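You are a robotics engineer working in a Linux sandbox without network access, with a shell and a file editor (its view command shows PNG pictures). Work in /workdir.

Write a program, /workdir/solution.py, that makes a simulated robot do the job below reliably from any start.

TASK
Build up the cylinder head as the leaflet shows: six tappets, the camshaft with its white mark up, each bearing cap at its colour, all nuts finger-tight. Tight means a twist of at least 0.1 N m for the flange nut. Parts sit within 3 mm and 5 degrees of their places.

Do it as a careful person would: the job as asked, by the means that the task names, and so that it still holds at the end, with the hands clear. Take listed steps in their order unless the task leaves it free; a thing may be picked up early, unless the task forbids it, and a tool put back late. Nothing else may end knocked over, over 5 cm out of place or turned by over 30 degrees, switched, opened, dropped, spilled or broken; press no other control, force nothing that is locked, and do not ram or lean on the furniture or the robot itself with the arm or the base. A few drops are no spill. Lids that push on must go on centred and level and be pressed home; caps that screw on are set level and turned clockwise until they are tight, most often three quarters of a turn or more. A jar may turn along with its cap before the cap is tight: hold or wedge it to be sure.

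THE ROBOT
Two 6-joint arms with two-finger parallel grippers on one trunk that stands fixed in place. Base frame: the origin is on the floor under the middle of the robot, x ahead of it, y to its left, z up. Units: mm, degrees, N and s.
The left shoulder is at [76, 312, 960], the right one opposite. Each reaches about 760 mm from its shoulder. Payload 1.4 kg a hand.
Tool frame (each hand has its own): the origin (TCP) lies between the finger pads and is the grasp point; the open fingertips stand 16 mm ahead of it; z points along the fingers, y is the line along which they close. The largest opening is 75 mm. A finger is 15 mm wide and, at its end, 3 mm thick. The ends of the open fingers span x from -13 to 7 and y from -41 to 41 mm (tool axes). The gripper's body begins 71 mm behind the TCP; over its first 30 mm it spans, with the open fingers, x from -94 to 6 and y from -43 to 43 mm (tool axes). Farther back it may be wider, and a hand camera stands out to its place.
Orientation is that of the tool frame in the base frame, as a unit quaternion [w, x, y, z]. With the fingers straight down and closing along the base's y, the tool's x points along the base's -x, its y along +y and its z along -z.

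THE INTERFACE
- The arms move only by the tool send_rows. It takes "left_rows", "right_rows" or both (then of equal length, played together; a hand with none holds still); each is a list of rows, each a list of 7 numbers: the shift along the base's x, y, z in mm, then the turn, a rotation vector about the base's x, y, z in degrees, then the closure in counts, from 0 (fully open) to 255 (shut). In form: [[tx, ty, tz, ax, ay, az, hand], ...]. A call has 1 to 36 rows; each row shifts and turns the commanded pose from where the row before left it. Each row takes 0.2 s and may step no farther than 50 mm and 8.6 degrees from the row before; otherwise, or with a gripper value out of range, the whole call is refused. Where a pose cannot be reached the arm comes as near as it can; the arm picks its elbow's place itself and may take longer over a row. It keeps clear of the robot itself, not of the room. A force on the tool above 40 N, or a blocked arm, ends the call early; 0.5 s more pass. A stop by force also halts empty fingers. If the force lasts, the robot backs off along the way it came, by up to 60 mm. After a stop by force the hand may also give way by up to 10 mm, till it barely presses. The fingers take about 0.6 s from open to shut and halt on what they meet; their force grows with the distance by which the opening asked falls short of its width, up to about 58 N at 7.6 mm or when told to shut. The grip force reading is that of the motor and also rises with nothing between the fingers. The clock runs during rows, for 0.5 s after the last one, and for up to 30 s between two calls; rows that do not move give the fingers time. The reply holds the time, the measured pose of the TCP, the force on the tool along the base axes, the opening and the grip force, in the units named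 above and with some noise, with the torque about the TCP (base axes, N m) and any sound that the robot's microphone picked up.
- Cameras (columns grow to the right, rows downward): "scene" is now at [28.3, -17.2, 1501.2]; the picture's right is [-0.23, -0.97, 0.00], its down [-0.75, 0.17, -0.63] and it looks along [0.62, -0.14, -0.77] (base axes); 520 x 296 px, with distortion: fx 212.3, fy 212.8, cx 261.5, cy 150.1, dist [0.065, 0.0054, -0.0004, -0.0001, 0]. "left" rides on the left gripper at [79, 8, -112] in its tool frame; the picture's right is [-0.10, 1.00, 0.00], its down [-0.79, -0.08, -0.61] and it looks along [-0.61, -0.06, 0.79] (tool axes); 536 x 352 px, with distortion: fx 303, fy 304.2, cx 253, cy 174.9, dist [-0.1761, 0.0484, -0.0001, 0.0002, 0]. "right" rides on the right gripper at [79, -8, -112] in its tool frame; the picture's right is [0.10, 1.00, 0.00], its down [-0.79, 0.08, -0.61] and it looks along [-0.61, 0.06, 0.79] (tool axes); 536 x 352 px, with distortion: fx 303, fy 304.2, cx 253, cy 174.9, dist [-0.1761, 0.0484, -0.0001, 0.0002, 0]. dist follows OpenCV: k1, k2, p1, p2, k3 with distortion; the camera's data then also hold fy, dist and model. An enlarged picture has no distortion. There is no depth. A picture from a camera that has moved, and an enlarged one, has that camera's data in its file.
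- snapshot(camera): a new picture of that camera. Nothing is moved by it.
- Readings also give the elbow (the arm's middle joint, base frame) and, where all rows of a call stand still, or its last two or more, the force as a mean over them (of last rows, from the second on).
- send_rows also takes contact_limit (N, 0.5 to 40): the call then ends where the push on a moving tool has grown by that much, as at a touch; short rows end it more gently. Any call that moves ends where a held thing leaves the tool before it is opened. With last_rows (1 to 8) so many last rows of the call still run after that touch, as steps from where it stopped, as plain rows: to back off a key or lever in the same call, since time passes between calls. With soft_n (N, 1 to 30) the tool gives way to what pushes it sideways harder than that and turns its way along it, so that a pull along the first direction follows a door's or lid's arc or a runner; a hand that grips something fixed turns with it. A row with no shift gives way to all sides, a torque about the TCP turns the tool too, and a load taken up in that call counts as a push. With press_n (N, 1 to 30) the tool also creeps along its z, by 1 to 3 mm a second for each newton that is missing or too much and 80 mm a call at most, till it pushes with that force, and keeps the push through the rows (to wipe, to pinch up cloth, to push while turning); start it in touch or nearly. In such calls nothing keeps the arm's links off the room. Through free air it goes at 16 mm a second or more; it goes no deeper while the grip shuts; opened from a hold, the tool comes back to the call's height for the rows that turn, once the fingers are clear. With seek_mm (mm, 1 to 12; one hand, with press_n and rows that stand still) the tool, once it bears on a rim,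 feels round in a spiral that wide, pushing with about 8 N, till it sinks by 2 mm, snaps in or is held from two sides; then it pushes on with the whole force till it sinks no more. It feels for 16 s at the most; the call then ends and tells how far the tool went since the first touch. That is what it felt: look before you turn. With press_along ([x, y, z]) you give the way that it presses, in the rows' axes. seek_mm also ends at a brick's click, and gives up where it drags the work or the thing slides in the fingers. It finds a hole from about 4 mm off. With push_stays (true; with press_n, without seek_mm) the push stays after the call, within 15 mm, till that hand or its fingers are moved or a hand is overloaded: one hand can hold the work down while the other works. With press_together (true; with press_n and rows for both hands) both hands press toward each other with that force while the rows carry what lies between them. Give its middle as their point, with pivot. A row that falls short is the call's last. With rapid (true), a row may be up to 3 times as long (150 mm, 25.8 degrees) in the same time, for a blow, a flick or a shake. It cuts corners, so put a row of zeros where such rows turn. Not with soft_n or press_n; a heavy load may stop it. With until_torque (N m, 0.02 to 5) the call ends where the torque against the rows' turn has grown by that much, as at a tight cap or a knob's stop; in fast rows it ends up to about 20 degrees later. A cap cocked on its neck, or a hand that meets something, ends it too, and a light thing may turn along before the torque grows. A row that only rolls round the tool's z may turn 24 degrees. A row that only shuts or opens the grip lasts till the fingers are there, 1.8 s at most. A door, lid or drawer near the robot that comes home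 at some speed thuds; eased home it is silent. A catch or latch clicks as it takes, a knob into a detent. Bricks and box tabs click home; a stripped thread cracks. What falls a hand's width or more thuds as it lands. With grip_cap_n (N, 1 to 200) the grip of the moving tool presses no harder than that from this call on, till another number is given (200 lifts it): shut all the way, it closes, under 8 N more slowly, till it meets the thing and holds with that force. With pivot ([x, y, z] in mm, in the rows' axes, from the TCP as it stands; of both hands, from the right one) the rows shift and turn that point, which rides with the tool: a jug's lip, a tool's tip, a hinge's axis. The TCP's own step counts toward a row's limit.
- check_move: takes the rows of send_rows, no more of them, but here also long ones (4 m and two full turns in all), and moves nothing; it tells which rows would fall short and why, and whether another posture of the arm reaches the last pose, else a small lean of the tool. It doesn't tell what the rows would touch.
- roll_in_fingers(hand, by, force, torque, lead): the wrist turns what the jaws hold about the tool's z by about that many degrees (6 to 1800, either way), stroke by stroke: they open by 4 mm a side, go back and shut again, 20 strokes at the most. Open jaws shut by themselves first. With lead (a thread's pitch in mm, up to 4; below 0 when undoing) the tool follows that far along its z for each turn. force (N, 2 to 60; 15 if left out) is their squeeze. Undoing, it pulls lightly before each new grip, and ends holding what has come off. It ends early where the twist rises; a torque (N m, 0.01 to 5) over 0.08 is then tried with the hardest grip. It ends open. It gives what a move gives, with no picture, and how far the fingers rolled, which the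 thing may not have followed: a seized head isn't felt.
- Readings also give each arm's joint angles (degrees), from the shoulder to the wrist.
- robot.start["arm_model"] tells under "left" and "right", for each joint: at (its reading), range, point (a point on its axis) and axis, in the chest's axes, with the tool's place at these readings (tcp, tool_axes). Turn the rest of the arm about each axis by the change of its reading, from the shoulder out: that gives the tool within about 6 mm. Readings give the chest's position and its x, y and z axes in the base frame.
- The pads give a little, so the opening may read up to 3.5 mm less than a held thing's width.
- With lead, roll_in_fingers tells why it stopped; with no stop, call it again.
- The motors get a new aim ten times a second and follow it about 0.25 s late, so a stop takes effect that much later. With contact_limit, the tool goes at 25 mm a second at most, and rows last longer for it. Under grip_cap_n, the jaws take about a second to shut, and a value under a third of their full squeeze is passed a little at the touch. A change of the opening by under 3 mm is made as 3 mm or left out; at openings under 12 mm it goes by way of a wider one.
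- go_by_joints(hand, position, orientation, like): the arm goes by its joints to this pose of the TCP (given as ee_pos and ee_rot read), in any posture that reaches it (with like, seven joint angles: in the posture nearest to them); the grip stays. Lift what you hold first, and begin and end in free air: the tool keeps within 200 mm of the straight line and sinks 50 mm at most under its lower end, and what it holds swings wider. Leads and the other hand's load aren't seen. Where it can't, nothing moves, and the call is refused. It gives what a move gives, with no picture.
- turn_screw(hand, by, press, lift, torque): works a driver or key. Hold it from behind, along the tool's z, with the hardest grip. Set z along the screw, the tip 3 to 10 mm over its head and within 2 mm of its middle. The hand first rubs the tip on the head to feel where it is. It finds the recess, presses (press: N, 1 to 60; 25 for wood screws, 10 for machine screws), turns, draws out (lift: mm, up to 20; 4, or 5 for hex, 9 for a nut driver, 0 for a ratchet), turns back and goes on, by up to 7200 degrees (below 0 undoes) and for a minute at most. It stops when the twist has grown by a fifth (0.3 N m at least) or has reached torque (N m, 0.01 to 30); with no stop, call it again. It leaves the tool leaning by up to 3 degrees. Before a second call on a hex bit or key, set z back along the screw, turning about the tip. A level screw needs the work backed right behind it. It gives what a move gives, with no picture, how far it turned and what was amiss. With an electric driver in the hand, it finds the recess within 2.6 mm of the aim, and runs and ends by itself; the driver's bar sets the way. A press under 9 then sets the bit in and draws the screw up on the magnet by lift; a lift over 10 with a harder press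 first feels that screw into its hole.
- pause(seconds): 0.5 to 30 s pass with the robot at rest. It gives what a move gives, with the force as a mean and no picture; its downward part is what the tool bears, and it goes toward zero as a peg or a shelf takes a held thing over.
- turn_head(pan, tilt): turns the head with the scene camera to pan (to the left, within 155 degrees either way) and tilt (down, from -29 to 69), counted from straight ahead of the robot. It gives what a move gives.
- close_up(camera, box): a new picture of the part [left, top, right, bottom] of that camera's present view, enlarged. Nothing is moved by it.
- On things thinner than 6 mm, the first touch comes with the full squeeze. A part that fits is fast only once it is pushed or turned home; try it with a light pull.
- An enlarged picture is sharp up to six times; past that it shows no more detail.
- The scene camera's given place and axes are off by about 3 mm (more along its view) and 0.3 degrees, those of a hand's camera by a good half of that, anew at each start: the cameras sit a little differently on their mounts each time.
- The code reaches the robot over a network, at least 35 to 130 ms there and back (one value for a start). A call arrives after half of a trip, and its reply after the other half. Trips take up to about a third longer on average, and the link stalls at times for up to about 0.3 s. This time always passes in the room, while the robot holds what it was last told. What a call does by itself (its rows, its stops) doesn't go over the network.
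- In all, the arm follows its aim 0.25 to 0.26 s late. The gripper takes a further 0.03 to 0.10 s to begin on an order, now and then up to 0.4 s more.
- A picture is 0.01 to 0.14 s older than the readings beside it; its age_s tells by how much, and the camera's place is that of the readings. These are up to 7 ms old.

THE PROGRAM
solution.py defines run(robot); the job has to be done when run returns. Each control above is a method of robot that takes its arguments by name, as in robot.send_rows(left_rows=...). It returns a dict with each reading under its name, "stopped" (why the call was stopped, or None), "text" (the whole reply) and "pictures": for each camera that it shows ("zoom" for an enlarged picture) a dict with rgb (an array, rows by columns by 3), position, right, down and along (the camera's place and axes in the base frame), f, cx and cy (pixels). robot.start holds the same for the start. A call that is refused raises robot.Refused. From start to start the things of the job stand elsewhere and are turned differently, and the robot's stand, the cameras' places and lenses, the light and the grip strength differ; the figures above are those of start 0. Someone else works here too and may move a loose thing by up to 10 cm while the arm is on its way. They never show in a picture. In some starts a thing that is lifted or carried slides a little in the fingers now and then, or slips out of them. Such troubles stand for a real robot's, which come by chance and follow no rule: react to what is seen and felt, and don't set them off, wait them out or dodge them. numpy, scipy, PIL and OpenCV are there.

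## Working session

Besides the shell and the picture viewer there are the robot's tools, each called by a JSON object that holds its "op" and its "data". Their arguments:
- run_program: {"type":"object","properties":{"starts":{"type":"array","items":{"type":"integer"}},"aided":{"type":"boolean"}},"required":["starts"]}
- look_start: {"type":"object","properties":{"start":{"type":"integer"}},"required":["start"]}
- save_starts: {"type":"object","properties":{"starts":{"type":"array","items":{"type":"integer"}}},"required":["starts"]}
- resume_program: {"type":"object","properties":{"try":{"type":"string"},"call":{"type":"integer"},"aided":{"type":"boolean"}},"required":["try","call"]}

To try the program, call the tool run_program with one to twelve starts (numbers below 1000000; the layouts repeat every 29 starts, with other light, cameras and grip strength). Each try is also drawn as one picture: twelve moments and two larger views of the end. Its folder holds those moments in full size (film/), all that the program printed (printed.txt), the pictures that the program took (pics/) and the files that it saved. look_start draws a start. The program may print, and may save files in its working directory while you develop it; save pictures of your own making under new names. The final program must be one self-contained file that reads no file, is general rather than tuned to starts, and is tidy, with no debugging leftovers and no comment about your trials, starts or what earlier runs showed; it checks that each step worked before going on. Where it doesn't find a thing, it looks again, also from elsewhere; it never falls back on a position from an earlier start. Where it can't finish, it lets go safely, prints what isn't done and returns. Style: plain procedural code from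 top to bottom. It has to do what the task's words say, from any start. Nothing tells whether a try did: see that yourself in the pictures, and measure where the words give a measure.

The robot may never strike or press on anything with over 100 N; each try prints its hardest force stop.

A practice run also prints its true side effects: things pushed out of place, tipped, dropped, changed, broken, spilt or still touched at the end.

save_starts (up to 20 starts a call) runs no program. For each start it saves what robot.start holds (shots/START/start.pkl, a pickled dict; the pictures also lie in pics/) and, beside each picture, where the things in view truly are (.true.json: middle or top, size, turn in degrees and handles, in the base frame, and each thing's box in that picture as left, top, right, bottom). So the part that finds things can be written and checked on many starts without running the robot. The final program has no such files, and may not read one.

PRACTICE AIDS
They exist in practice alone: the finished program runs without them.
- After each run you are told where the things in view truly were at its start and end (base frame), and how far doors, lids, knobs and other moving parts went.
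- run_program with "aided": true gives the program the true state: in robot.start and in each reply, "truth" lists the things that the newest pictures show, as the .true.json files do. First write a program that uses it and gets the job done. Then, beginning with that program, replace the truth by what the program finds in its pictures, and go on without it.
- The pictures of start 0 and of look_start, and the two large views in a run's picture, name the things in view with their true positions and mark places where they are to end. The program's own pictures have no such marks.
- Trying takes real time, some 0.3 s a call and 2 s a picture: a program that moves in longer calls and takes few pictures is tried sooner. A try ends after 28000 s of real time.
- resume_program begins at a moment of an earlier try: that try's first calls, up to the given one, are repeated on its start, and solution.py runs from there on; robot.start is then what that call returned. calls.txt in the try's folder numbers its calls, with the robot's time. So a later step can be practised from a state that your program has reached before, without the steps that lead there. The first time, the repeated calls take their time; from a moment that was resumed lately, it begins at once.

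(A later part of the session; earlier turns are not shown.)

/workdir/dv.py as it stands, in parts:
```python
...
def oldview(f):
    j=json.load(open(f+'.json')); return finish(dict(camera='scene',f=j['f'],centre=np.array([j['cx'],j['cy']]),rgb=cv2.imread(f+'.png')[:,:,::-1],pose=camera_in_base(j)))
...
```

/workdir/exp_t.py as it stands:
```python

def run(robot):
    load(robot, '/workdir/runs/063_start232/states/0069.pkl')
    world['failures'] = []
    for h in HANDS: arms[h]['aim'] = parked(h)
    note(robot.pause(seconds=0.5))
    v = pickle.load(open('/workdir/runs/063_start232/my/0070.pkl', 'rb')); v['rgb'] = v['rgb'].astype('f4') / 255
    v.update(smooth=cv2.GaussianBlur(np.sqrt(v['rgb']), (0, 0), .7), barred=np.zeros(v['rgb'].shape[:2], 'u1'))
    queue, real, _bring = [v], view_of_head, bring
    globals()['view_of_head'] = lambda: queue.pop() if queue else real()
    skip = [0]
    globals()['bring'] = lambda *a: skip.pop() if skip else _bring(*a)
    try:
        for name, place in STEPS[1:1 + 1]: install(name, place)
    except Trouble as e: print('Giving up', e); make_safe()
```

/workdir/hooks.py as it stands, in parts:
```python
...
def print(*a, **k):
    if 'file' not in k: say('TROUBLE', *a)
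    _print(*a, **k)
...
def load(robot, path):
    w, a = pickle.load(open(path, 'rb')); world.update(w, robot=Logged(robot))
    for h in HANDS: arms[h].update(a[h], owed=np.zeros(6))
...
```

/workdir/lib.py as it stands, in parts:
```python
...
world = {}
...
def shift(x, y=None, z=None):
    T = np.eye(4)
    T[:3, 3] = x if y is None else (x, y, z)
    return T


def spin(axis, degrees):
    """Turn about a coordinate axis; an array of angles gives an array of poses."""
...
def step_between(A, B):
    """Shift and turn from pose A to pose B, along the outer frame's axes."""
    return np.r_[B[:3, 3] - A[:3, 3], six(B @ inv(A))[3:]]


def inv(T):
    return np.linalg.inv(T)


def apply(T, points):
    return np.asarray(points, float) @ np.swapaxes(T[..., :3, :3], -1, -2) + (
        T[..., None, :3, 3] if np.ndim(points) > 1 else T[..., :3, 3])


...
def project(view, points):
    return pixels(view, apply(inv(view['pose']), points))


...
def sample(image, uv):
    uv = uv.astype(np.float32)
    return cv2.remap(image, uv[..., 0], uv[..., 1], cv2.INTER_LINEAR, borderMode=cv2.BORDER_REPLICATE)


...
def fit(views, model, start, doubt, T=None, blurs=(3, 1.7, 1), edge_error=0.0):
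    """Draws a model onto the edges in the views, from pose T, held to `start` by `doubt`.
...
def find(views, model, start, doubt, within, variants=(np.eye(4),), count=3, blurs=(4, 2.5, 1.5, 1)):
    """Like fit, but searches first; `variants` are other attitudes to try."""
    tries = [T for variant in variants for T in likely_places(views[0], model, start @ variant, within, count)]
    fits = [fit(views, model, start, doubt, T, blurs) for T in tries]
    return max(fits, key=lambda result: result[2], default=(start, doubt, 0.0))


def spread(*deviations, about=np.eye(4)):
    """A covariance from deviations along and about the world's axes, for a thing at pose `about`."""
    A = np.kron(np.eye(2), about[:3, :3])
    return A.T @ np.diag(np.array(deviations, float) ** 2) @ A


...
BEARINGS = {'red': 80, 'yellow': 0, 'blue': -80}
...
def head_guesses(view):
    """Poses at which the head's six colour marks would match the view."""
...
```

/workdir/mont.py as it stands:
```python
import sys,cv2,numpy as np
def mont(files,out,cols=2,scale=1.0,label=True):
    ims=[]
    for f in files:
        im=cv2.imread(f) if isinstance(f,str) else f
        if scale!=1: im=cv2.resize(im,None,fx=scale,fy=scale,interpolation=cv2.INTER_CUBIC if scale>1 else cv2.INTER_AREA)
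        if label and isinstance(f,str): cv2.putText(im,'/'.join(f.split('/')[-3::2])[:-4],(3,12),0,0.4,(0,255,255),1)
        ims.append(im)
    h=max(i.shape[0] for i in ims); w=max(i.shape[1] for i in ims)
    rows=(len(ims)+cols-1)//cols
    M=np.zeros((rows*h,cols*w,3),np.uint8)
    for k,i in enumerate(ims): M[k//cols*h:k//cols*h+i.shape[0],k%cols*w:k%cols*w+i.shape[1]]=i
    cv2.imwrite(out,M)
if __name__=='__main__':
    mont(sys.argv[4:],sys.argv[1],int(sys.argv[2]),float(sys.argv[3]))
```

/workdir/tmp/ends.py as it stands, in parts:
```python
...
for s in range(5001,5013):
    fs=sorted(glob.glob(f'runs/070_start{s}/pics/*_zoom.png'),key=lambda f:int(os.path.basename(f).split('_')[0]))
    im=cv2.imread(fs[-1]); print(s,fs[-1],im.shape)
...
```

View /workdir/tmp/ends_070.png

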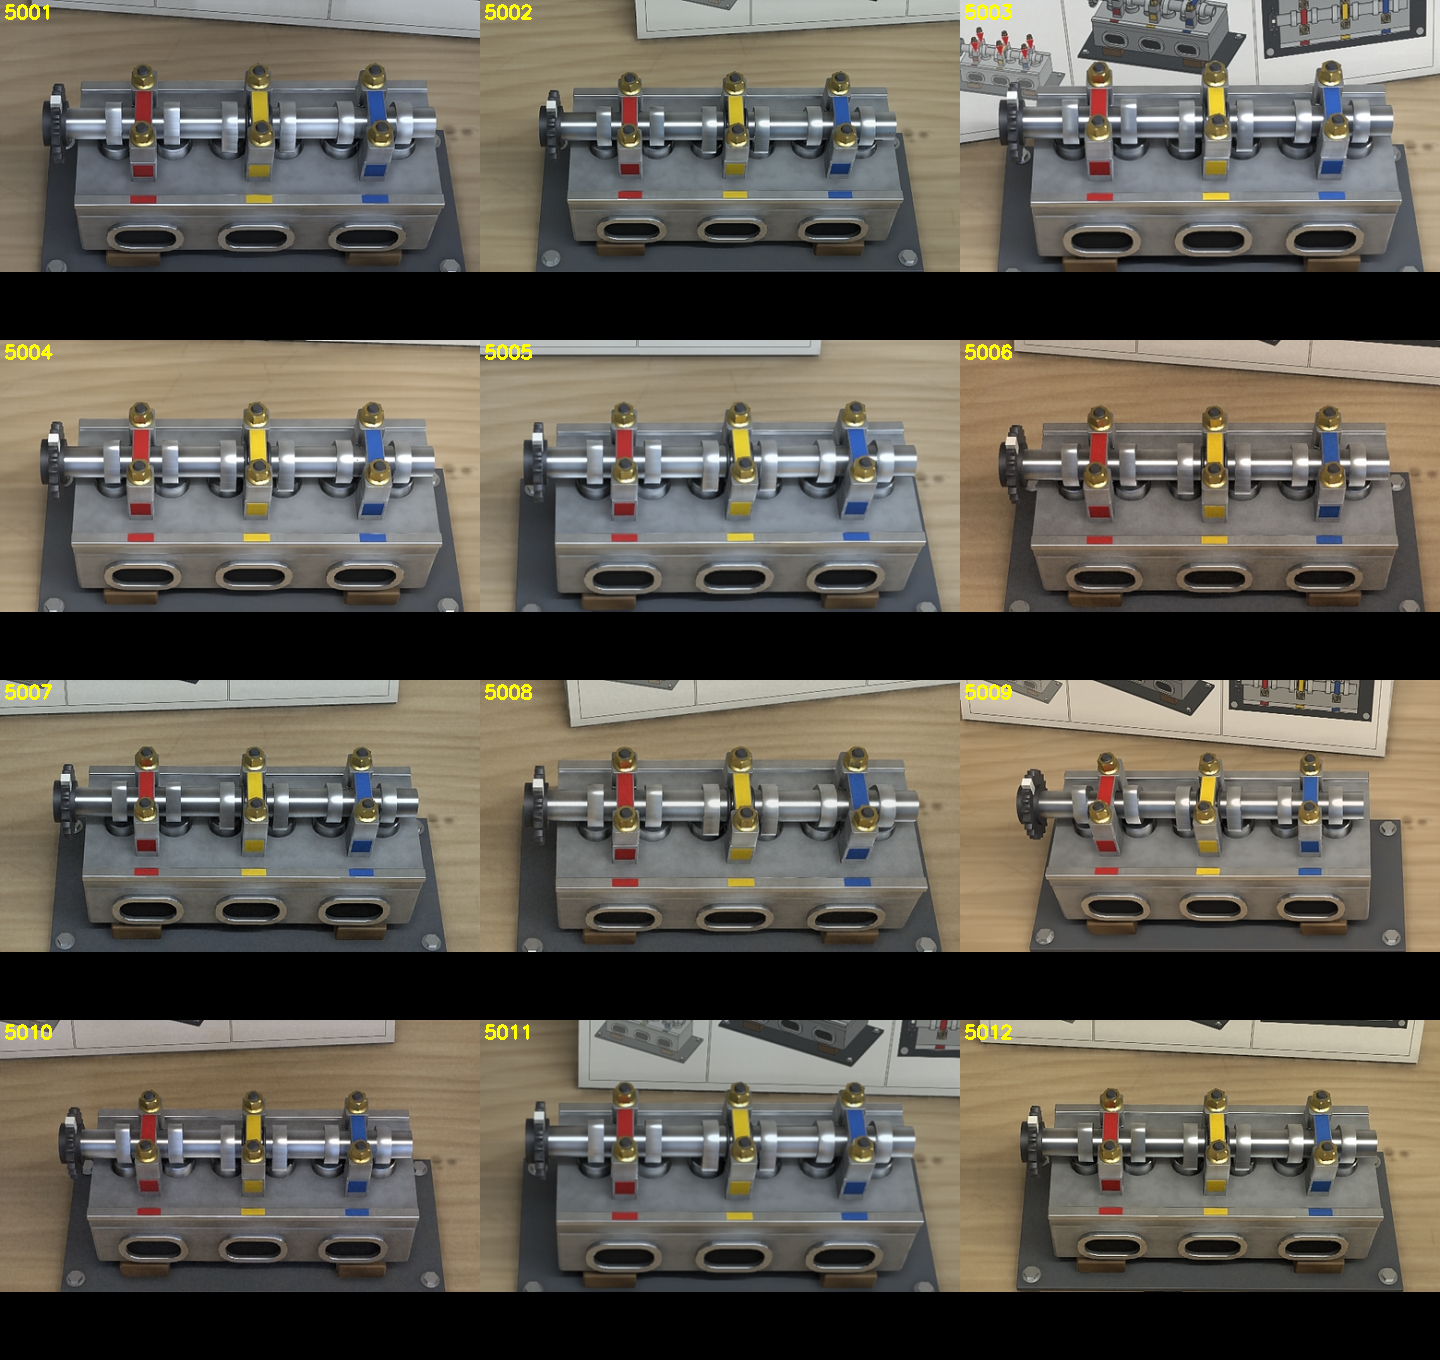

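```bash
cd /workdir && ls -la lib.py; cat lib.py | head -20; sed -n 900,960p solution.py; sed -n 1236,1272p solution.py; cat runs/070_start5001/pics/1195_zoom.json; ls runs/070_start5001/pics | sort -n | head -8; ls shots | head -40; python3 - <<'E'
import json
print(json.dumps(json.load(open('/workdir/shots/13/pics/000_scene.true.json')))[:1800])
E
```

```text
-rw-r--r-- 1 agent agent 108720 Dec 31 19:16 lib.py
"""Builds up the cylinder head: six tappets, the camshaft, three bearing caps, six nuts.

Places are given in the head's frame: origin in the middle of its deck, z up, y toward
the red bearing. A pose is a 4x4 matrix. Units are mm and degrees.
"""
import itertools
from collections import Counter

import cv2
import numpy as np
from scipy.spatial.transform import Rotation

HANDS = {'left': 1, 'right': -1}
TABLE, PLATE = -88.0, -82.0
LOW = np.array([-148, -88, 22, -88, 2, -118.0])
HIGH = np.array([173, 118, 175, 88, 178, 118.0])
OPEN = 75.0

world = {}
arms = {hand: {} for hand in HANDS}

# ---------------------------------------------------------------- finding the things

def paint(rgb, colour):
    """How plainly pixels show a mark's colour, from 0 to 1."""
    r, g, b = np.moveaxis(np.log(rgb + 0.03), -1, 0)
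    lead = {'red': r - g - 0.35, 'yellow': np.minimum(g - b - 0.5, 0.8 - r + g), 'blue': b - r - 0.15}[colour]
    return np.clip(lead / 0.4, 0, 1)


def head_guesses(view):
    """Poses at which the head's six colour marks would match the view."""
    grid = np.stack(np.meshgrid(np.arange(330, 800, 2.5), np.arange(-330, 330, 2.5), [826.0], indexing='ij'), -1)[:, :, 0]
    guesses = []
    for yaw in (0, -5, 5, -10, 10):
        score = np.mean([np.sqrt(paint(sample(view['rgb'], project(view, grid + apply(spin(2, yaw), (x, y, z)))), colour))
                         for colour, y in BEARINGS.items() for x, z in ((-33.3, 16.2), (-49.2, 4.7))], 0)
        score = cv2.GaussianBlur(score, (0, 0), 1.5)
        guesses.append((score.max(), shift(grid.reshape(-1, 3)[score.argmax()]) @ spin(2, yaw)))
    return [T for score, T in sorted(guesses, key=lambda guess: -guess[0])[:2]]


def wake(robot):
    world.update(robot=robot, base=np.eye(4), lenses=dict(robot.start['pictures']), parts=[], fixtures={}, failures=[])
    for hand, arm in arms.items():
        arm.update(part=None, load=0.0, load_at=np.zeros(3), asked=OPEN, owed=np.zeros(6), lead=np.array([-LEAD, LEAD]), kick=np.array([KICK, KICK]),
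                   mount=inv(read_pose(robot.start, hand)) @ camera_in_base(robot.start['pictures'][hand]))
        arm['errors'], arm['doubt'] = first_errors(hand)
    note(robot.start)
    for arm in arms.values():
        arm['aim'] = arm['q']


def parked(hand):
    return inverse(hand, shift(230, 500 * HANDS[hand], 1020) @ reach(0, 0))


def find_head():
    """Finds the head with the scene camera and makes its frame the world's."""
    for pan, tilt in ((0, 57), (10, 52), (-10, 52), (0, 62)):
        note(world['robot'].turn_head(pan=pan, tilt=tilt))
        take('scene')
        for guess in head_guesses(take('scene', (540, 0, 830), 900)):
            T, _, support = find([take('scene', guess[:3, 3] - (0, 0, 20), 400)], head_model, guess, spread(10, 10, 6, 0.3, 0.3, 4), 12)
            if support > 0.45:
                world.update(base=inv(T), scene=inv(T) @ world['scene'], fixtures={'robot': (inv(T), ROBOT_SOLIDS)})
                return
    raise Trouble('the cylinder head is not in sight')


def find_fingers(hand):
    """Sets the hand camera's mount by where the open fingers show in its picture."""
    view = take(hand, apply(tool_pose(hand), (5, 0, 5)), 130)
    view['barred'][:] = 0
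    T, _, support = find([view], fingers_model, view['tool'], spread(2.5, 2.5, 2.5, 0.1, 0.1, 0.1), 6)
    if support > 0.5:
        arms[hand]['mount'] = inv(T) @ view['tool'] @ arms[hand]['mount']
    return support > 0.5


def sight_head(hand, views, within=0):
            find_shaft_on_head()


def view_of_head():
    return take('scene', (0, 10, 10), 340)


def past_posts(view):
    """A view from the robot's side with the near posts and studs barred."""
    view = dict(view, barred=0 * view['barred'])
    for solid in HEAD_SOLIDS:
        if solid[0] == -STUD_X:
            blot(view, corners(solid, 0.7))
    return view


def newly_at(name, place, before, after):
    """The part that has come to a place on the head between two views, if there is one."""
    kind = kind_of(name)
    model, seat, mouth = (KINDS[kind][key] for key in ('model', 'seat', 'mouth'))
    if kind == 'tappet':
        model, before, after = tappet_top_model, past_posts(before), past_posts(after)
    doubt = spread(1, 2, 2, 1, 5, 1) if kind == 'camshaft' else spread(0.5, 0.5, 2, 2, 4, 20 if kind == 'nut' else 1)
    turns = {'nut': turns_of(kind), 'camshaft': spin(1, np.arange(0, 360, 20))}.get(kind, [np.eye(4)])
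    fits = [fit([after], model, shift(*place, z) @ turn, doubt) for z in np.arange(seat, mouth + 3, 2) for turn in turns]
    if kind == 'tappet':
        cocked = [fit([after], model, shift(*place, mouth) @ spin(2, way) @ spin(1, tilt), spread(1, 1, 1.5, 4, 4, 1))
                  for tilt in (12, 22, 32, 42) for way in range(0, 360, 30)]
        fits += [(T, covariance, support - 0.05) for T, covariance, support in cocked]
    for T, _, support in sorted(fits, key=lambda result: -result[2]):
        if T[2, 3] > seat - 4 and support > max(0.42, support_in(before, model, T) + 0.12):
            return dict(name=name, kind=kind, pose=T, state='loose', place=place)


# ---------------------------------------------------------------- keeping clear

def block(a, b, spacing):
{"position": [24.0, -0.1, 1493.2], "right": [-0.0004, -1.0, 0.0], "down": [-0.8383, 0.0003, -0.5452], "along": [0.5452, -0.0002, -0.8383], "f": 1205.8, "cx": 187.9, "cy": 172.2, "age_s": 0.031}000_left.json
000_left.png
000_right.json
000_right.png
000_scene.json
000_scene.png
004_zoom.json
004_zoom.png
0
1
10
11
12
13
14
15
16
17
18
19
2
20
21
22
23
24
25
26
27
28
3
4
5
6
7
8
9
{"time_s": 0.0, "things": [{"name": "bucket tappet", "centre": [447.0, 144.0, 752.0], "size": [26.0, 26.0, 24.0], "yaw": 144.0, "tilt": 0, "foot_top_z": [740.0, 764.0], "box": [200, 147, 207, 154]}, {"name": "bucket tappet", "centre": [471.0, 242.0, 752.0], "size": [26.0, 26.0, 24.0], "yaw": 84.0, "tilt": 0, "foot_top_z": [740.0, 764.0], "box": [177, 147, 185, 154]}, {"name": "bucket tappet", "centre": [397.0, 339.0, 752.0], "size": [26.0, 26.0, 24.0], "yaw": -128.0, "tilt": 0, "foot_top_z": [740.0, 764.0], "box": [153, 168, 162, 175]}, {"name": "bucket tappet", "centre": [601.0, 17.0, 752.0], "size": [26.0, 26.0, 24.0], "yaw":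 -43.0, "tilt": 0, "foot_top_z": [740.0, 764.0], "box": [223, 115, 229, 119]}, {"name": "bucket tappet", "centre": [609.0, 199.0, 752.0], "size": [26.0, 26.0, 24.0], "yaw": -130.0, "tilt": 0, "foot_top_z": [740.0, 764.0]}, {"name": "bucket tappet", "centre": [402.0, 223.0, 752.0], "size": [26.0, 26.0, 24.0], "yaw": -19.0, "tilt": 0, "foot_top_z": [740.0, 764.0], "box": [182, 160, 191, 168]}, {"name": "camshaft", "centre": [282.0, -229.0, 775.0], "size": [271.0, 55.0, 55.0], "yaw": -90.0, "tilt": 0, "foot_top_z": [747.0, 803.0], "box": [263, 152, 327, 176]}, {"name": "red-marked bearing cap", "centre": [416.0, -483.0, 749.0], "size": [18.0, 66.0, 18.0], "yaw": 97.0, "tilt": 0, "foot_top_z": [740.0, 758.0], "box": [330, 121, 341, 134]}, {"name": "yellow-marked bearing cap", "centre": [593.0, -432.0, 749.0], "size": [18.0, 66.0, 18.0], "yaw": -113.0, "tilt": 0, "foot_top_z": [740.0, 758.0]}, {"name": "blue-marked bearing cap", "centre": [429.0, -274.0, 749.0], "size": [18.0, 66.0, 18.0], "yaw": -116.0, "tilt": 0, "foot_top_z": [740.0, 758.0], "box": [290, 127, 296, 141]}, {"name": "flange nut", "centre": [355.0, -25.0, 745.0], "size": [17.0, 17.0, 11
```

```bash
cd /workdir && cat > tmp/roll070.py <<'E'
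from dv import *
import os
ims=[]
for s in range(5001,5013):
    fs=sorted(glob.glob(f'runs/070_start{s}/pics/*_zoom.png'),key=lambda f:int(os.path.basename(f).split('_')[0]))
    v=oldview(fs[-1][:-4]); world['parts']=[]
    best=max((find([v],head_model,g,spread(10,10,6,.3,.3,4),12) for g in head_guesses(v)),key=lambda r:r[2])
    H=best[0]
    world['parts']=[dict(name=c+' cap',kind='cap',state='fitted',pose=shift(0,y,26.3)) for c,y in BEARINGS.items()]+[dict(name='camshaft',kind='camshaft',state='fitted',pose=shift(0,0,26))]
    H,_,sh=fit([v],head_model,H,spread(10,10,6,.3,.3,4),H,(2,1.5,1,1))
    v['pose']=inv(H)@v['pose']
    fits=[fit([v],camshaft_model,shift(0,0,26)@spin(1,r),spread(.7,2,.7,.5,8,.5),blurs=(3,1.7,1,1)) for r in range(-20,21,4)]
    T,C,sup=max(fits,key=lambda r:r[2]); off=step_between(shift(0,0,26),T)
    # the white patch alone: brightest match of the mark's top face over roll
    g=v['rgb'].min(2); sc=[]
    rolls=np.arange(-25,25.1,.25)
    face=np.array([(x,y,28.3) for x in np.linspace(-3.3,3.3,9) for y in np.linspace(136.5,141.5,5)])
    ring=np.array([(x,y,28.3) for x in (4.5,5.5) for y in np.linspace(136.5,141.5,5)])
    base=shift(T[:3,3])
    for r in rolls:
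        P=base@spin(1,r); sc.append(sample(g[...,None].repeat(3,2),project(v,apply(P,face)))[:,0].mean()-.5*sample(g[...,None].repeat(3,2),project(v,apply(P,ring)))[:,0].mean())
    print(s,'head %.2f shaft %.2f'%(sh,sup),'off',off,'white patch roll %.1f'%rolls[np.argmax(sc)])
    im=cv2.resize((v['rgb'][:,:,::-1]*255).astype('u1'),None,fx=5,fy=5,interpolation=cv2.INTER_CUBIC)
    for r,col in ((0,(0,255,0)),):
        q=project(v,apply(base@spin(1,r),np.array([(-3.55,135.6,28.3),(3.55,135.6,28.3),(3.55,142.5,28.3),(-3.55,142.5,28.3)])))
        cv2.polylines(im,[((q+.5)*5*16-8).astype('i4')],True,col,1,cv2.LINE_AA,4)
    im=cv2.getRectSubPix(im,(240,300),tuple(((q.mean(0)+(0,12))*5).astype(float))); cv2.putText(im,str(s),(4,16),0,.5,(0,255,255),1); ims.append(im)
mont(ims,'tmp/roll070.png',6)
E
./py tmp/roll070.py
```

```text
5001 head 0.61 shaft 0.63 off [ 0.46  0.1  -0.14 -0.15  0.69 -0.04] white patch roll -0.2
5002 head 0.62 shaft 0.62 off [ 0.09 -0.28  0.04 -0.32  0.23 -0.16] white patch roll -0.5
5003 head 0.62 shaft 0.63 off [ 0.21 -0.22 -0.06 -0.09 -0.78 -0.16] white patch roll -0.5
5004 head 0.62 shaft 0.61 off [ 0.17 -0.26 -0.05 -0.23  0.08 -0.06] white patch roll -0.8
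5005 head 0.59 shaft 0.62 off [ 0.51  0.01 -0.3  -0.02  0.35 -0.04] white patch roll 0.2
5006 head 0.62 shaft 0.61 off [ 0.31  0.2  -0.2  -0.09 -0.42 -0.19] white patch roll 0.2
5007 head 0.62 shaft 0.62 off [ 0.43  0.05 -0.11 -0.07 -0.6  -0.15] white patch roll 0.0
5008 head 0.61 shaft 0.64 off [ 0.31  0.11 -0.34 -0.13  0.09 -0.33] white patch roll 1.0
5009 head 0.63 shaft 0.61 off [ 0.54  0.13 -0.01 -0.06 -0.66 -0.1 ] white patch roll -0.2
5010 head 0.61 shaft 0.64 off [ 0.38 -0.19  0.14 -0.16 -0.35 -0.11] white patch roll -1.0
5011 head 0.56 shaft 0.60 off [ 0.61  0.   -0.38 -0.02 -0.36 -0.14] white patch roll 0.2
5012 head 0.61 shaft 0.62 off [ 0.23 -0.43 -0.3  -0.28  0.85 -0.2 ] white patch roll 0.0
```

View /workdir/tmp/roll070.png

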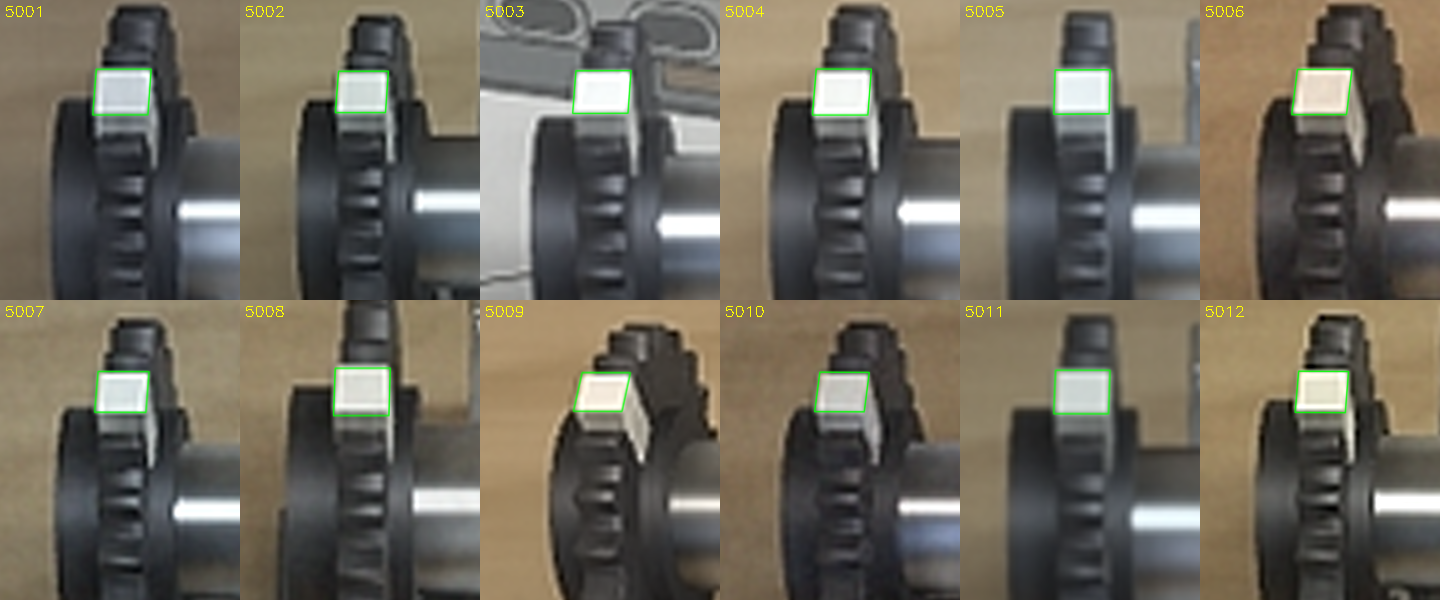

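```bash
cd /workdir && for s in $(seq 5001 5012); do echo "== $s"; cat runs/070_start$s/printed.txt | cut -c1-160; tail -1 runs/070_start$s/calls.txt; cmp runs/070_start$s/solution.py solution.py; done; grep -n 'TWIST' solution.py
```

```text
== 5001
The head is built up and all nuts are tight.
1124 2532.0 s close_up
== 5002
At the tappet: the tappet is not where it was
The head is built up and all nuts are tight.
1168 2670.1 s close_up
== 5003
The head is built up and all nuts are tight.
1343 2882.4 s close_up
== 5004
At the tappet: the tappet is not where it was
At the tappet: the tappet has slipped out
The head is built up and all nuts are tight.
1170 2714.2 s close_up
== 5005
At the tappet: the tappet is not where it was
At the tappet: the tappet has slipped out
At the camshaft: the camshaft has slipped out
The head is built up and all nuts are tight.
1299 2799.2 s close_up
== 5006
The head is built up and all nuts are tight.
1162 2654.8 s close_up
== 5007
At the tappet: the tappet is not where it was
The head is built up and all nuts are tight.
1174 2712.5 s close_up
== 5008
The head is built up and all nuts are tight.
1160 2618.3 s close_up
== 5009
At the tappet: the tappet is not where it was
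The head is built up and all nuts are tight.
1193 2644.9 s close_up
== 5010
At the tappet: the tappet sits askew in the fingers
The head is built up and all nuts are tight.
1328 2891.0 s close_up
== 5011
At the tappet: the tappet is not where it was
The head is built up and all nuts are tight.
1236 2794.4 s close_up
== 5012
The head is built up and all nuts are tight.
1069 2454.3 s close_up
1932:PITCH, NUT_OPENING, TWIST = 1.25, 28, 0.2
1982:            swing(first, last, 4 if gently else 7, regrip=0, grip_cap_n=40, **({'until_torque': TWIST} if gently else {}))
```

```bash
cd /workdir && ls; ls runs | sed 's/_start.*//' | uniq -c | tr '\n' ' '; echo; cat mk.sh; cat exp_0.py | head -40; ls runs/069_start263 | head; grep -n -i 'torque\|twist' runs/069_start263/printed.txt | head -30
```

```text
ba0.py
ba1.py
ba2.py
ba3.py
base.py
dev.py
devlib.py
dig.py
dig2.py
dv.py
ed.py
exp_0.py
exp_a.py
exp_b.py
exp_c.py
exp_d.py
exp_drop.py
exp_e.py
exp_f.py
exp_g.py
exp_h.py
exp_i.py
exp_j.py
exp_k.py
exp_l.py
exp_m.py
exp_n.py
exp_p.py
exp_q.py
exp_r.py
exp_s.py
exp_t.py
fric.py
geo.py
hooks.py
ik.py
kin.py
lg.py
lib.py
mk.sh
mkres.py
mont.py
pics
plot.py
py
runs
shots
solution.py
src
start0
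summ.py
tmp
      1 002       1 004      12 005       1 006       1 007       1 008       1 009       1 010       1 011       1 012       1 013       1 014       1 015       1 016       1 017       1 018       1 019       1 020       1 021       1 022       1 023       1 024       1 025       4 026       4 027       4 028       4 029       4 030       4 031       4 032       8 033       1 034       8 035       1 036       1 037       1 038       1 039       2 040       8 041       1 042       1 043       1 044       1 045       1 046       1 047       8 048       1 049       2 050       1 051       1 052       1 053       2 054       1 055       1 056       4 057      10 058       1 059       1 060       2 061       1 062       8 063       1 064       1 065       1 066       1 067       1 068       8 069      12 070 
#!/bin/bash
# mk.sh [experiment.py]: builds lib.py (dev import) and solution.py
cd /workdir; cat src/[0-9]*.py > lib.py
if [ -n "$1" ]; then cat lib.py hooks.py $1 > solution.py; else cp lib.py solution.py; fi
python3 -c "import solution"
calls.txt
film
film.png
log.txt
my
pics
printed.txt
say.txt
solution.py
states
```

```bash
cd /workdir; echo ----; cat hooks.py | head -80; echo ----; grep -n -i 'torque' runs/069_start263/log.txt | cut -c1-330 | head -30; cat mkres.py
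```

```text
----


# ======== development hooks
import os, pickle, time
np.set_printoptions(precision=2, suppress=True, linewidth=200)
class Logged:
    def __init__(s, r): s.r = r; s.start = r.start; s.Refused = r.Refused; s.n = 0; s.last = r.start; s.f = open('log.txt', 'w'); s.t0 = time.time()
    def __getattr__(s, name):
        def call(**k):
            r = getattr(s.r, name)(**k); s.n += 1
            if 'left_ee_pos' in r: s.last = r
            s.reply = r
            brief = {a: (len(b) if a.endswith('rows') and not a.startswith('last') else b) for a, b in k.items()}
            hs = [h for h in HANDS if h + '_rows' in k or k.get('hand') == h]
            extra = [l for l in r['text'].split('\n') if not l.startswith(('time', 'left', 'right', 'chest', 'head'))]
            print(s.n, name, brief, 't', r.get('time'), *[(r.get(h + '_ee_pos'), r.get(h + '_wrist_force'), r.get(h + '_torque'), r.get(h + '_finger_gap'), r.get(h + '_grip_force'), [round(x) for x in r.get(h + '_joint angles', [])]) for h in hs], extra if name != 'close_up' else '', file=s.f, flush=True)
            return r
        return call
def say(*a):
    r = world['robot']; print('[%d]' % r.n, *a, file=r.f, flush=True); print('[%d]' % r.n, *a, file=open('say.txt', 'a'))
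_take = take
def take(camera, around=None, width=None):
    v = _take(camera, around, width); v['n'] = world['robot'].n
    os.makedirs('my', exist_ok=True)
    pickle.dump(dict({a: b for a, b in v.items() if a not in ('smooth', 'rgb', 'barred')}, rgb=(v['rgb'] * 255 + .5).astype('u1'), barred=np.packbits(v['barred']), tag=world.get('tag'), read=camera_in_base(world['robot'].reply['pictures']['zoom']), q=arms.get(camera, {}).get('q'), fitted=list(world.get('fitted', []))), open('my/%04d.pkl' % v['n'], 'wb'))
    return v
def traced(name, show):
    f = globals()[name]
    def g(*a, **k):
        world['tag'] = name; t0 = time.process_time(); r = f(*a, **k); say(name, *show(r, *a), *['cpu %.0f' % (time.process_time() - t0)] * (time.process_time() - t0 > 3)); return r
    globals()[name] = g
def hp(h):
    if not arms[h]['part']: return tool_pose(h)[:3, 3]
    T = held_pose(h); return six(T @ spin(2, -heading(T) if arms[h]['part']['kind'] in ROUND else -180 * (abs(heading(T)) > 90)))
def tilt_of(T): return round(np.degrees(np.arctan2(-T[2, 0], -T[2, 2])))
def lead_now(h): return np.linalg.norm((forward(h, arms[h]['aim']) - forward(h, arms[h]['read']))[:3, 3])
_find = find
def find(*a, **k):
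    r = _find(*a, **k); world['support'] = r[2]; return r
traced('look_at', lambda r, h, p, w: (r, round(world['support'], 2), middle(p['kind'], p['pose']), 'lean', round(lean(p['pose']))))
traced('lie_of', lambda r, k, v, at, w: (k, v['n'], np.round(at), round(r[1], 2), r[0] is not None and round(lean(r[0]))))
traced('find_fallen', lambda r, n, g: (n, len(g), [(round(float(x[0]), 3), x[1].round().tolist()) for x in sorted(g, key=lambda x: -x[0])[:4]], [middle(p['kind'], p['pose']).round() for p in world['parts'][-1:]]))
traced('landing', lambda r, h, s: (r[:3, 3], 'lean', round(lean(r)), 'tilt', tilt_of(spin(2, -heading(tool_for(h, r) @ spin(1, 180))) @ tool_for(h, r))))
traced('look_at_work', lambda r, h, *a: (round(r, 2), hp(h)))
traced('look_at_load', lambda r, h, *a: (round(r, 2), arms[h]['held'][:3, 3]))
traced('settle', lambda r, h, *a: (round(r, 2), hp(h)))
traced('land', lambda r, h, *a: (hp(h), arms[h]['aim'] - arms[h]['q']))
traced('work_in', lambda r, h, *a: (hp(h), arms[h]['aim'] - arms[h]['q']))
traced('set_fingers', lambda r, h, *a: (r,))
traced('pick', lambda r, h, *a: (r and six(inv(arms[h]['held'])),))
traced('align', lambda r, *a: (r,))
traced('let_go', lambda r, h, *a: ())
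traced('put_down', lambda r, h, *a: ())
traced('press_home', lambda r, p, f: (f,))
traced('nut_height', lambda r, *a: (round(r, 1),))
traced('find_fingers', lambda r, h: (r, six(arms[h]['mount'])))
traced('find_head', lambda r: (six(inv(world['base'])),))
traced('newly_at', lambda r, *a: (None if r is None else six(r['pose']),))
traced('vantage', lambda r, s: (s, r[0], r[0] and six(tool_pose(*r))))
traced('recognise', lambda r, *a: ({k: [p['pose'][:2, 3].round().astype(int).tolist() for p in world['parts'] if p['kind'] == k and p['state'] == 'loose'] for k in KINDS}, 'leaflet' in world['fixtures'] and six(world['fixtures']['leaflet'][0])[[0, 1, 5]].round()))
def show_plan(r, ps, m=np.eye(4)):
    if r[0] == np.inf: return ('none',)
    c, *r = r
    G = r[0]['pose'] @ r[2] @ r[3]; az = np.degrees(np.arctan2(-G[0, 1], G[1, 1]))
    return ('=====', r[0]['name'], r[0]['pose'][:2, 3].round(), *['lean %d' % lean(r[0]['pose'])] * (not stands(r[0])), '->', m[:2, 3], r[1], 'az', round(az), 'tilt', tilt_of(spin(2, -az) @ G), 'via', r[4][0][:2, 3].round() if r[4] else None, 'cost %.0f' % c)
traced('route', show_plan)
_rescue = rescue
def rescue(ps):
    r = _rescue(ps)
    if ps: say('route', *show_plan(r, ps), 'RESCUE')
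    return r
traced('attitude_for', lambda r, h, m: ('az', round(heading(r[0])), 'sink', r[1]))
traced('stroke_for', lambda r, p: ('=====', r[0], tilt_of(r[1]), int(r[2]), int(r[3])))
_nudge = nudge
def nudge(h, change):
    q = arms[h]['q']; _nudge(h, change); say('nudge', change, arms[h]['q'] - q)
_send = send
def send(h, commands, **k):
    heavy = arms[h]['load'] > HEAVY
    try: _send(h, commands, **k)
----
1055:559 send_rows {'left_rows': 32, 'grip_cap_n': 40, 'until_torque': 0.2} t 1023.9 ([502.2, 4.1, 893.9], [-7.6, 0.2, 0.0], [0.08, 0.03, 0.05], 12.2, 38.0, [24, 46, 0, 67, 45, 44, -63]) []
1061:562 send_rows {'left_rows': 32, 'grip_cap_n': 40, 'until_torque': 0.2} t 1038.7 ([501.1, 3.7, 895.2], [3.1, -0.3, 1.6], [-0.04, 0.04, -0.1], 11.9, 41.8, [24, 41, 0, 77, 32, 48, -51]) ['stopped in row 30 (left hand): the torque grew by the amount asked; the commanded pose is now the measured one']
1070:567 send_rows {'left_rows': 32, 'grip_cap_n': 40, 'until_torque': 0.2} t 1047.0 ([492.3, -5.4, 897.1], [-2.4, 4.3, -1.5], [0.11, 0.04, 0.02], 12.9, 36.1, [45, 43, 0, 72, 39, 135, 56]) ['stopped in row 4 (left hand): the torque grew by the amount asked; the commanded pose is now the measured one']
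1224:651 send_rows {'left_rows': 32, 'grip_cap_n': 40, 'until_torque': 0.2} t 1287.9 ([454.7, 2.3, 895.5], [-5.6, 1.1, 0.2], [0.11, 0.07, 0.04], 12.2, 38.3, [30, 41, 0, 71, 52, 55, -66]) []
1230:654 send_rows {'left_rows': 32, 'grip_cap_n': 40, 'until_torque': 0.2} t 1303.4 ([454.7, 1.5, 895.5], [-7.0, 1.7, 0.6], [-0.05, -0.05, 0.06], 11.9, 41.2, [30, 41, 0, 72, 52, 55, -67]) []
1236:657 send_rows {'left_rows': 32, 'grip_cap_n': 40, 'until_torque': 0.2} t 1319.6 ([454.5, 1.9, 896.0], [-6.3, 1.8, 0.0], [-0.04, -0.04, 0.14], 11.9, 38.3, [30, 41, 0, 71, 52, 55, -66]) []
1242:660 send_rows {'left_rows': 32, 'grip_cap_n': 40, 'until_torque': 0.2} t 1327.3 ([445.6, -4.3, 897.3], [-1.9, 4.3, -1.7], [0.04, -0.01, -0.2], 12.2, 38.7, [45, 35, 0, 81, 40, 121, 50]) ['stopped in row 4 (left hand): the torque grew by the amount asked; the commanded pose is now the measured one']
1251:665 send_rows {'left_rows': 32, 'grip_cap_n': 40, 'until_torque': 0.2} t 1332.9 ([446.5, -4.1, 896.6], [-3.2, 4.0, -1.2], [0.03, -0.01, -0.13], 12.2, 35.2, [45, 34, 0, 83, 37, 120, 47]) ['stopped in row 6 (left hand): the torque grew by the amount asked; the commanded pose is now the measured one']
1510:815 send_rows {'left_rows': 17, 'grip_cap_n': 40, 'until_torque': 0.2} t 1673.8 ([502.0, 83.0, 894.5], [-6.1, -0.7, -0.5], [0.16, 0.02, 0.07], 12.2, 38.4, [18, 46, 0, 61, 65, 53, -81]) ['stops so far: 1, the hardest at 40 N']
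1516:818 send_rows {'left_rows': 17, 'grip_cap_n': 40, 'until_torque': 0.2} t 1684.2 ([502.3, 83.5, 894.8], [-5.9, -0.6, -0.3], [0.16, 0.04, 0.07], 11.9, 40.1, [18, 46, 0, 61, 65, 53, -81]) ['stops so far: 1, the hardest at 40 N']
1522:821 send_rows {'left_rows': 17, 'grip_cap_n': 40, 'until_torque': 0.2} t 1694.7 ([502.3, 83.9, 894.0], [-6.5, -0.2, 0.2], [0.14, 0.09, 0.07], 12.2, 36.8, [18, 46, 0, 62, 64, 53, -81]) ['stops so far: 1, the hardest at 40 N']
1528:824 send_rows {'left_rows': 17, 'grip_cap_n': 40, 'until_torque': 0.2} t 1704.5 ([502.5, 84.5, 893.7], [-6.1, -0.2, 0.3], [0.09, 0.09, 0.07], 11.9, 41.3, [18, 47, 0, 60, 65, 53, -81]) ['stops so far: 1, the hardest at 40 N']
1534:827 send_rows {'left_rows': 17, 'grip_cap_n': 40, 'until_torque': 0.2} t 1710.7 ([498.8, 82.3, 896.0], [1.2, -0.7, 0.1], [-0.05, 0.0, -0.11], 12.2, 38.0, [22, 29, 0, 92, 26, 68, -32]) ['stops so far: 1, the hardest at 40 N', 'stopped in row 7 (left hand): the torque grew by the amount asked; the commanded pose is now the me
1543:832 send_rows {'left_rows': 17, 'grip_cap_n': 40, 'until_torque': 0.2} t 1717.3 ([497.9, 83.1, 895.1], [3.5, -1.2, 2.8], [0.11, -0.08, -0.2], 11.9, 52.8, [22, 30, 0, 91, 28, 68, -34]) ['stops so far: 1, the hardest at 40 N', 'stopped in row 8 (left hand): the torque grew by the amount asked; the commanded pose is now the me
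1752:953 send_rows {'left_rows': 17, 'grip_cap_n': 40, 'until_torque': 0.2} t 2010.4 ([454.7, 82.7, 894.1], [-4.8, 1.0, -0.4], [0.03, 0.11, 0.06], 11.9, 39.0, [20, 40, 0, 72, 67, 52, -91]) ['stops so far: 1, the hardest at 40 N']
1758:956 send_rows {'left_rows': 17, 'grip_cap_n': 40, 'until_torque': 0.2} t 2019.9 ([454.7, 82.9, 894.1], [-6.0, 0.1, 0.0], [0.15, 0.05, 0.05], 12.2, 38.3, [20, 40, 0, 72, 67, 52, -91]) ['stops so far: 1, the hardest at 40 N']
1764:959 send_rows {'left_rows': 17, 'grip_cap_n': 40, 'until_torque': 0.2} t 2029.5 ([454.4, 82.7, 893.1], [-5.1, 0.7, 0.2], [0.14, 0.0, 0.04], 11.9, 39.0, [20, 40, 0, 72, 67, 52, -91]) ['stops so far: 1, the hardest at 40 N']
1770:962 send_rows {'left_rows': 17, 'grip_cap_n': 40, 'until_torque': 0.2} t 2039.5 ([454.7, 83.0, 893.0], [-5.3, 1.7, 0.1], [0.02, 0.05, 0.04], 12.2, 38.5, [20, 40, 0, 72, 67, 52, -91]) ['stops so far: 1, the hardest at 40 N']
1776:965 send_rows {'left_rows': 17, 'grip_cap_n': 40, 'until_torque': 0.2} t 2048.9 ([454.5, 82.4, 893.7], [-6.0, 0.3, -0.1], [0.14, 0.06, 0.08], 11.9, 40.6, [20, 40, 0, 72, 67, 52, -91]) ['stops so far: 1, the hardest at 40 N']
1782:968 send_rows {'left_rows': 17, 'grip_cap_n': 40, 'until_torque': 0.2} t 2054.6 ([450.7, 81.5, 895.0], [1.0, -0.5, -0.6], [0.03, 0.0, -0.15], 12.2, 38.3, [24, 21, 0, 104, 22, 68, -33]) ['stops so far: 1, the hardest at 40 N', 'stopped in row 5 (left hand): the torque grew by the amount asked; the commanded pose is now the m
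1791:973 send_rows {'left_rows': 17, 'grip_cap_n': 40, 'until_torque': 0.2} t 2060.4 ([450.8, 81.4, 896.6], [1.9, 0.1, 2.1], [0.01, -0.02, -0.11], 12.2, 32.3, [23, 22, 0, 102, 25, 65, -36]) ['stops so far: 1, the hardest at 40 N', 'stopped in row 7 (left hand): the torque grew by the amount asked; the commanded pose is now the m
1956:1063 send_rows {'right_rows': 32, 'grip_cap_n': 40, 'until_torque': 0.2} t 2313.1 ([493.8, -75.1, 893.9], [-3.7, -4.1, -1.8], [-0.03, 0.11, 0.08], 11.9, 38.5, [37, 40, 0, 75, 48, 132, 63]) ['stops so far: 1, the hardest at 40 N']
1962:1066 send_rows {'right_rows': 32, 'grip_cap_n': 40, 'until_torque': 0.2} t 2327.9 ([494.4, -76.3, 893.3], [2.4, 3.8, 2.7], [0.07, -0.06, -0.04], 12.2, 37.3, [37, 38, 0, 78, 45, 131, 58]) ['stops so far: 1, the hardest at 40 N', 'stopped in row 31 (right hand): the torque grew by the amount asked; the commanded pose is now t
1971:1071 send_rows {'right_rows': 32, 'grip_cap_n': 40, 'until_torque': 0.2} t 2335.8 ([501.9, -84.8, 891.9], [-4.3, 0.4, -2.0], [0.02, 0.02, 0.0], 12.2, 38.3, [17, 37, 0, 82, 40, 50, -61]) ['stops so far: 1, the hardest at 40 N', 'stopped in row 4 (right hand): the torque grew by the amount asked; the commanded pose is now the
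2129:1158 send_rows {'right_rows': 32, 'grip_cap_n': 40, 'until_torque': 0.2} t 2576.2 ([447.8, -77.1, 894.4], [-4.1, -2.5, -0.2], [-0.03, 0.08, 0.03], 12.2, 38.7, [35, 33, 0, 82, 52, 117, 60]) ['stops so far: 1, the hardest at 40 N']
2135:1161 send_rows {'right_rows': 32, 'grip_cap_n': 40, 'until_torque': 0.2} t 2589.4 ([447.8, -77.2, 895.0], [-2.4, -3.4, -0.7], [-0.09, 0.12, 0.08], 11.9, 38.6, [35, 33, 0, 81, 52, 117, 59]) ['stops so far: 1, the hardest at 40 N']
2141:1164 send_rows {'right_rows': 32, 'grip_cap_n': 40, 'until_torque': 0.2} t 2597.4 ([453.7, -81.4, 894.4], [-1.9, -0.9, -0.6], [0.0, 0.02, -0.1], 12.2, 40.2, [24, 30, 0, 88, 44, 66, -52]) ['stops so far: 1, the hardest at 40 N', 'stopped in row 5 (right hand): the torque grew by the amount asked; the commanded pose is now th
2150:1169 send_rows {'right_rows': 32, 'grip_cap_n': 40, 'until_torque': 0.2} t 2603.1 ([453.5, -83.3, 893.4], [-4.6, -1.2, -1.6], [0.07, 0.01, -0.14], 12.2, 32.1, [25, 29, 0, 90, 41, 67, -49]) ['stops so far: 1, the hardest at 40 N', 'stopped in row 7 (right hand): the torque grew by the amount asked; the commanded pose is now 
# mkres.py RUN_startS state step [steps]: experiment that goes on from a moment with both arms parked
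import sys
run,st,k=sys.argv[1:4]; n=int(sys.argv[4]) if len(sys.argv)>4 else 1
open('/workdir/exp_t.py','w').write('''
def run(robot):
    load(robot, '/workdir/runs/%s/states/%04d.pkl')
    world['failures'] = []
    for h in HANDS: arms[h]['aim'] = parked(h)
    note(robot.pause(seconds=0.5))
    v = pickle.load(open('/workdir/runs/%s/my/%04d.pkl', 'rb')); v['rgb'] = v['rgb'].astype('f4') / 255
    v.update(smooth=cv2.GaussianBlur(np.sqrt(v['rgb']), (0, 0), .7), barred=np.zeros(v['rgb'].shape[:2], 'u1'))
    queue, real, _bring = [v], view_of_head, bring
    globals()['view_of_head'] = lambda: queue.pop() if queue else real()
    skip = [%s]
    globals()['bring'] = lambda *a: skip.pop() if skip else _bring(*a)
    try:
        for name, place in STEPS[%s:%s + %d]: install(name, place)
    except Trouble as e: print('Giving up', e); make_safe()
'''%(run,int(st),run,int(st)+1,'0'*('skip' in sys.argv),k,k,n))
```

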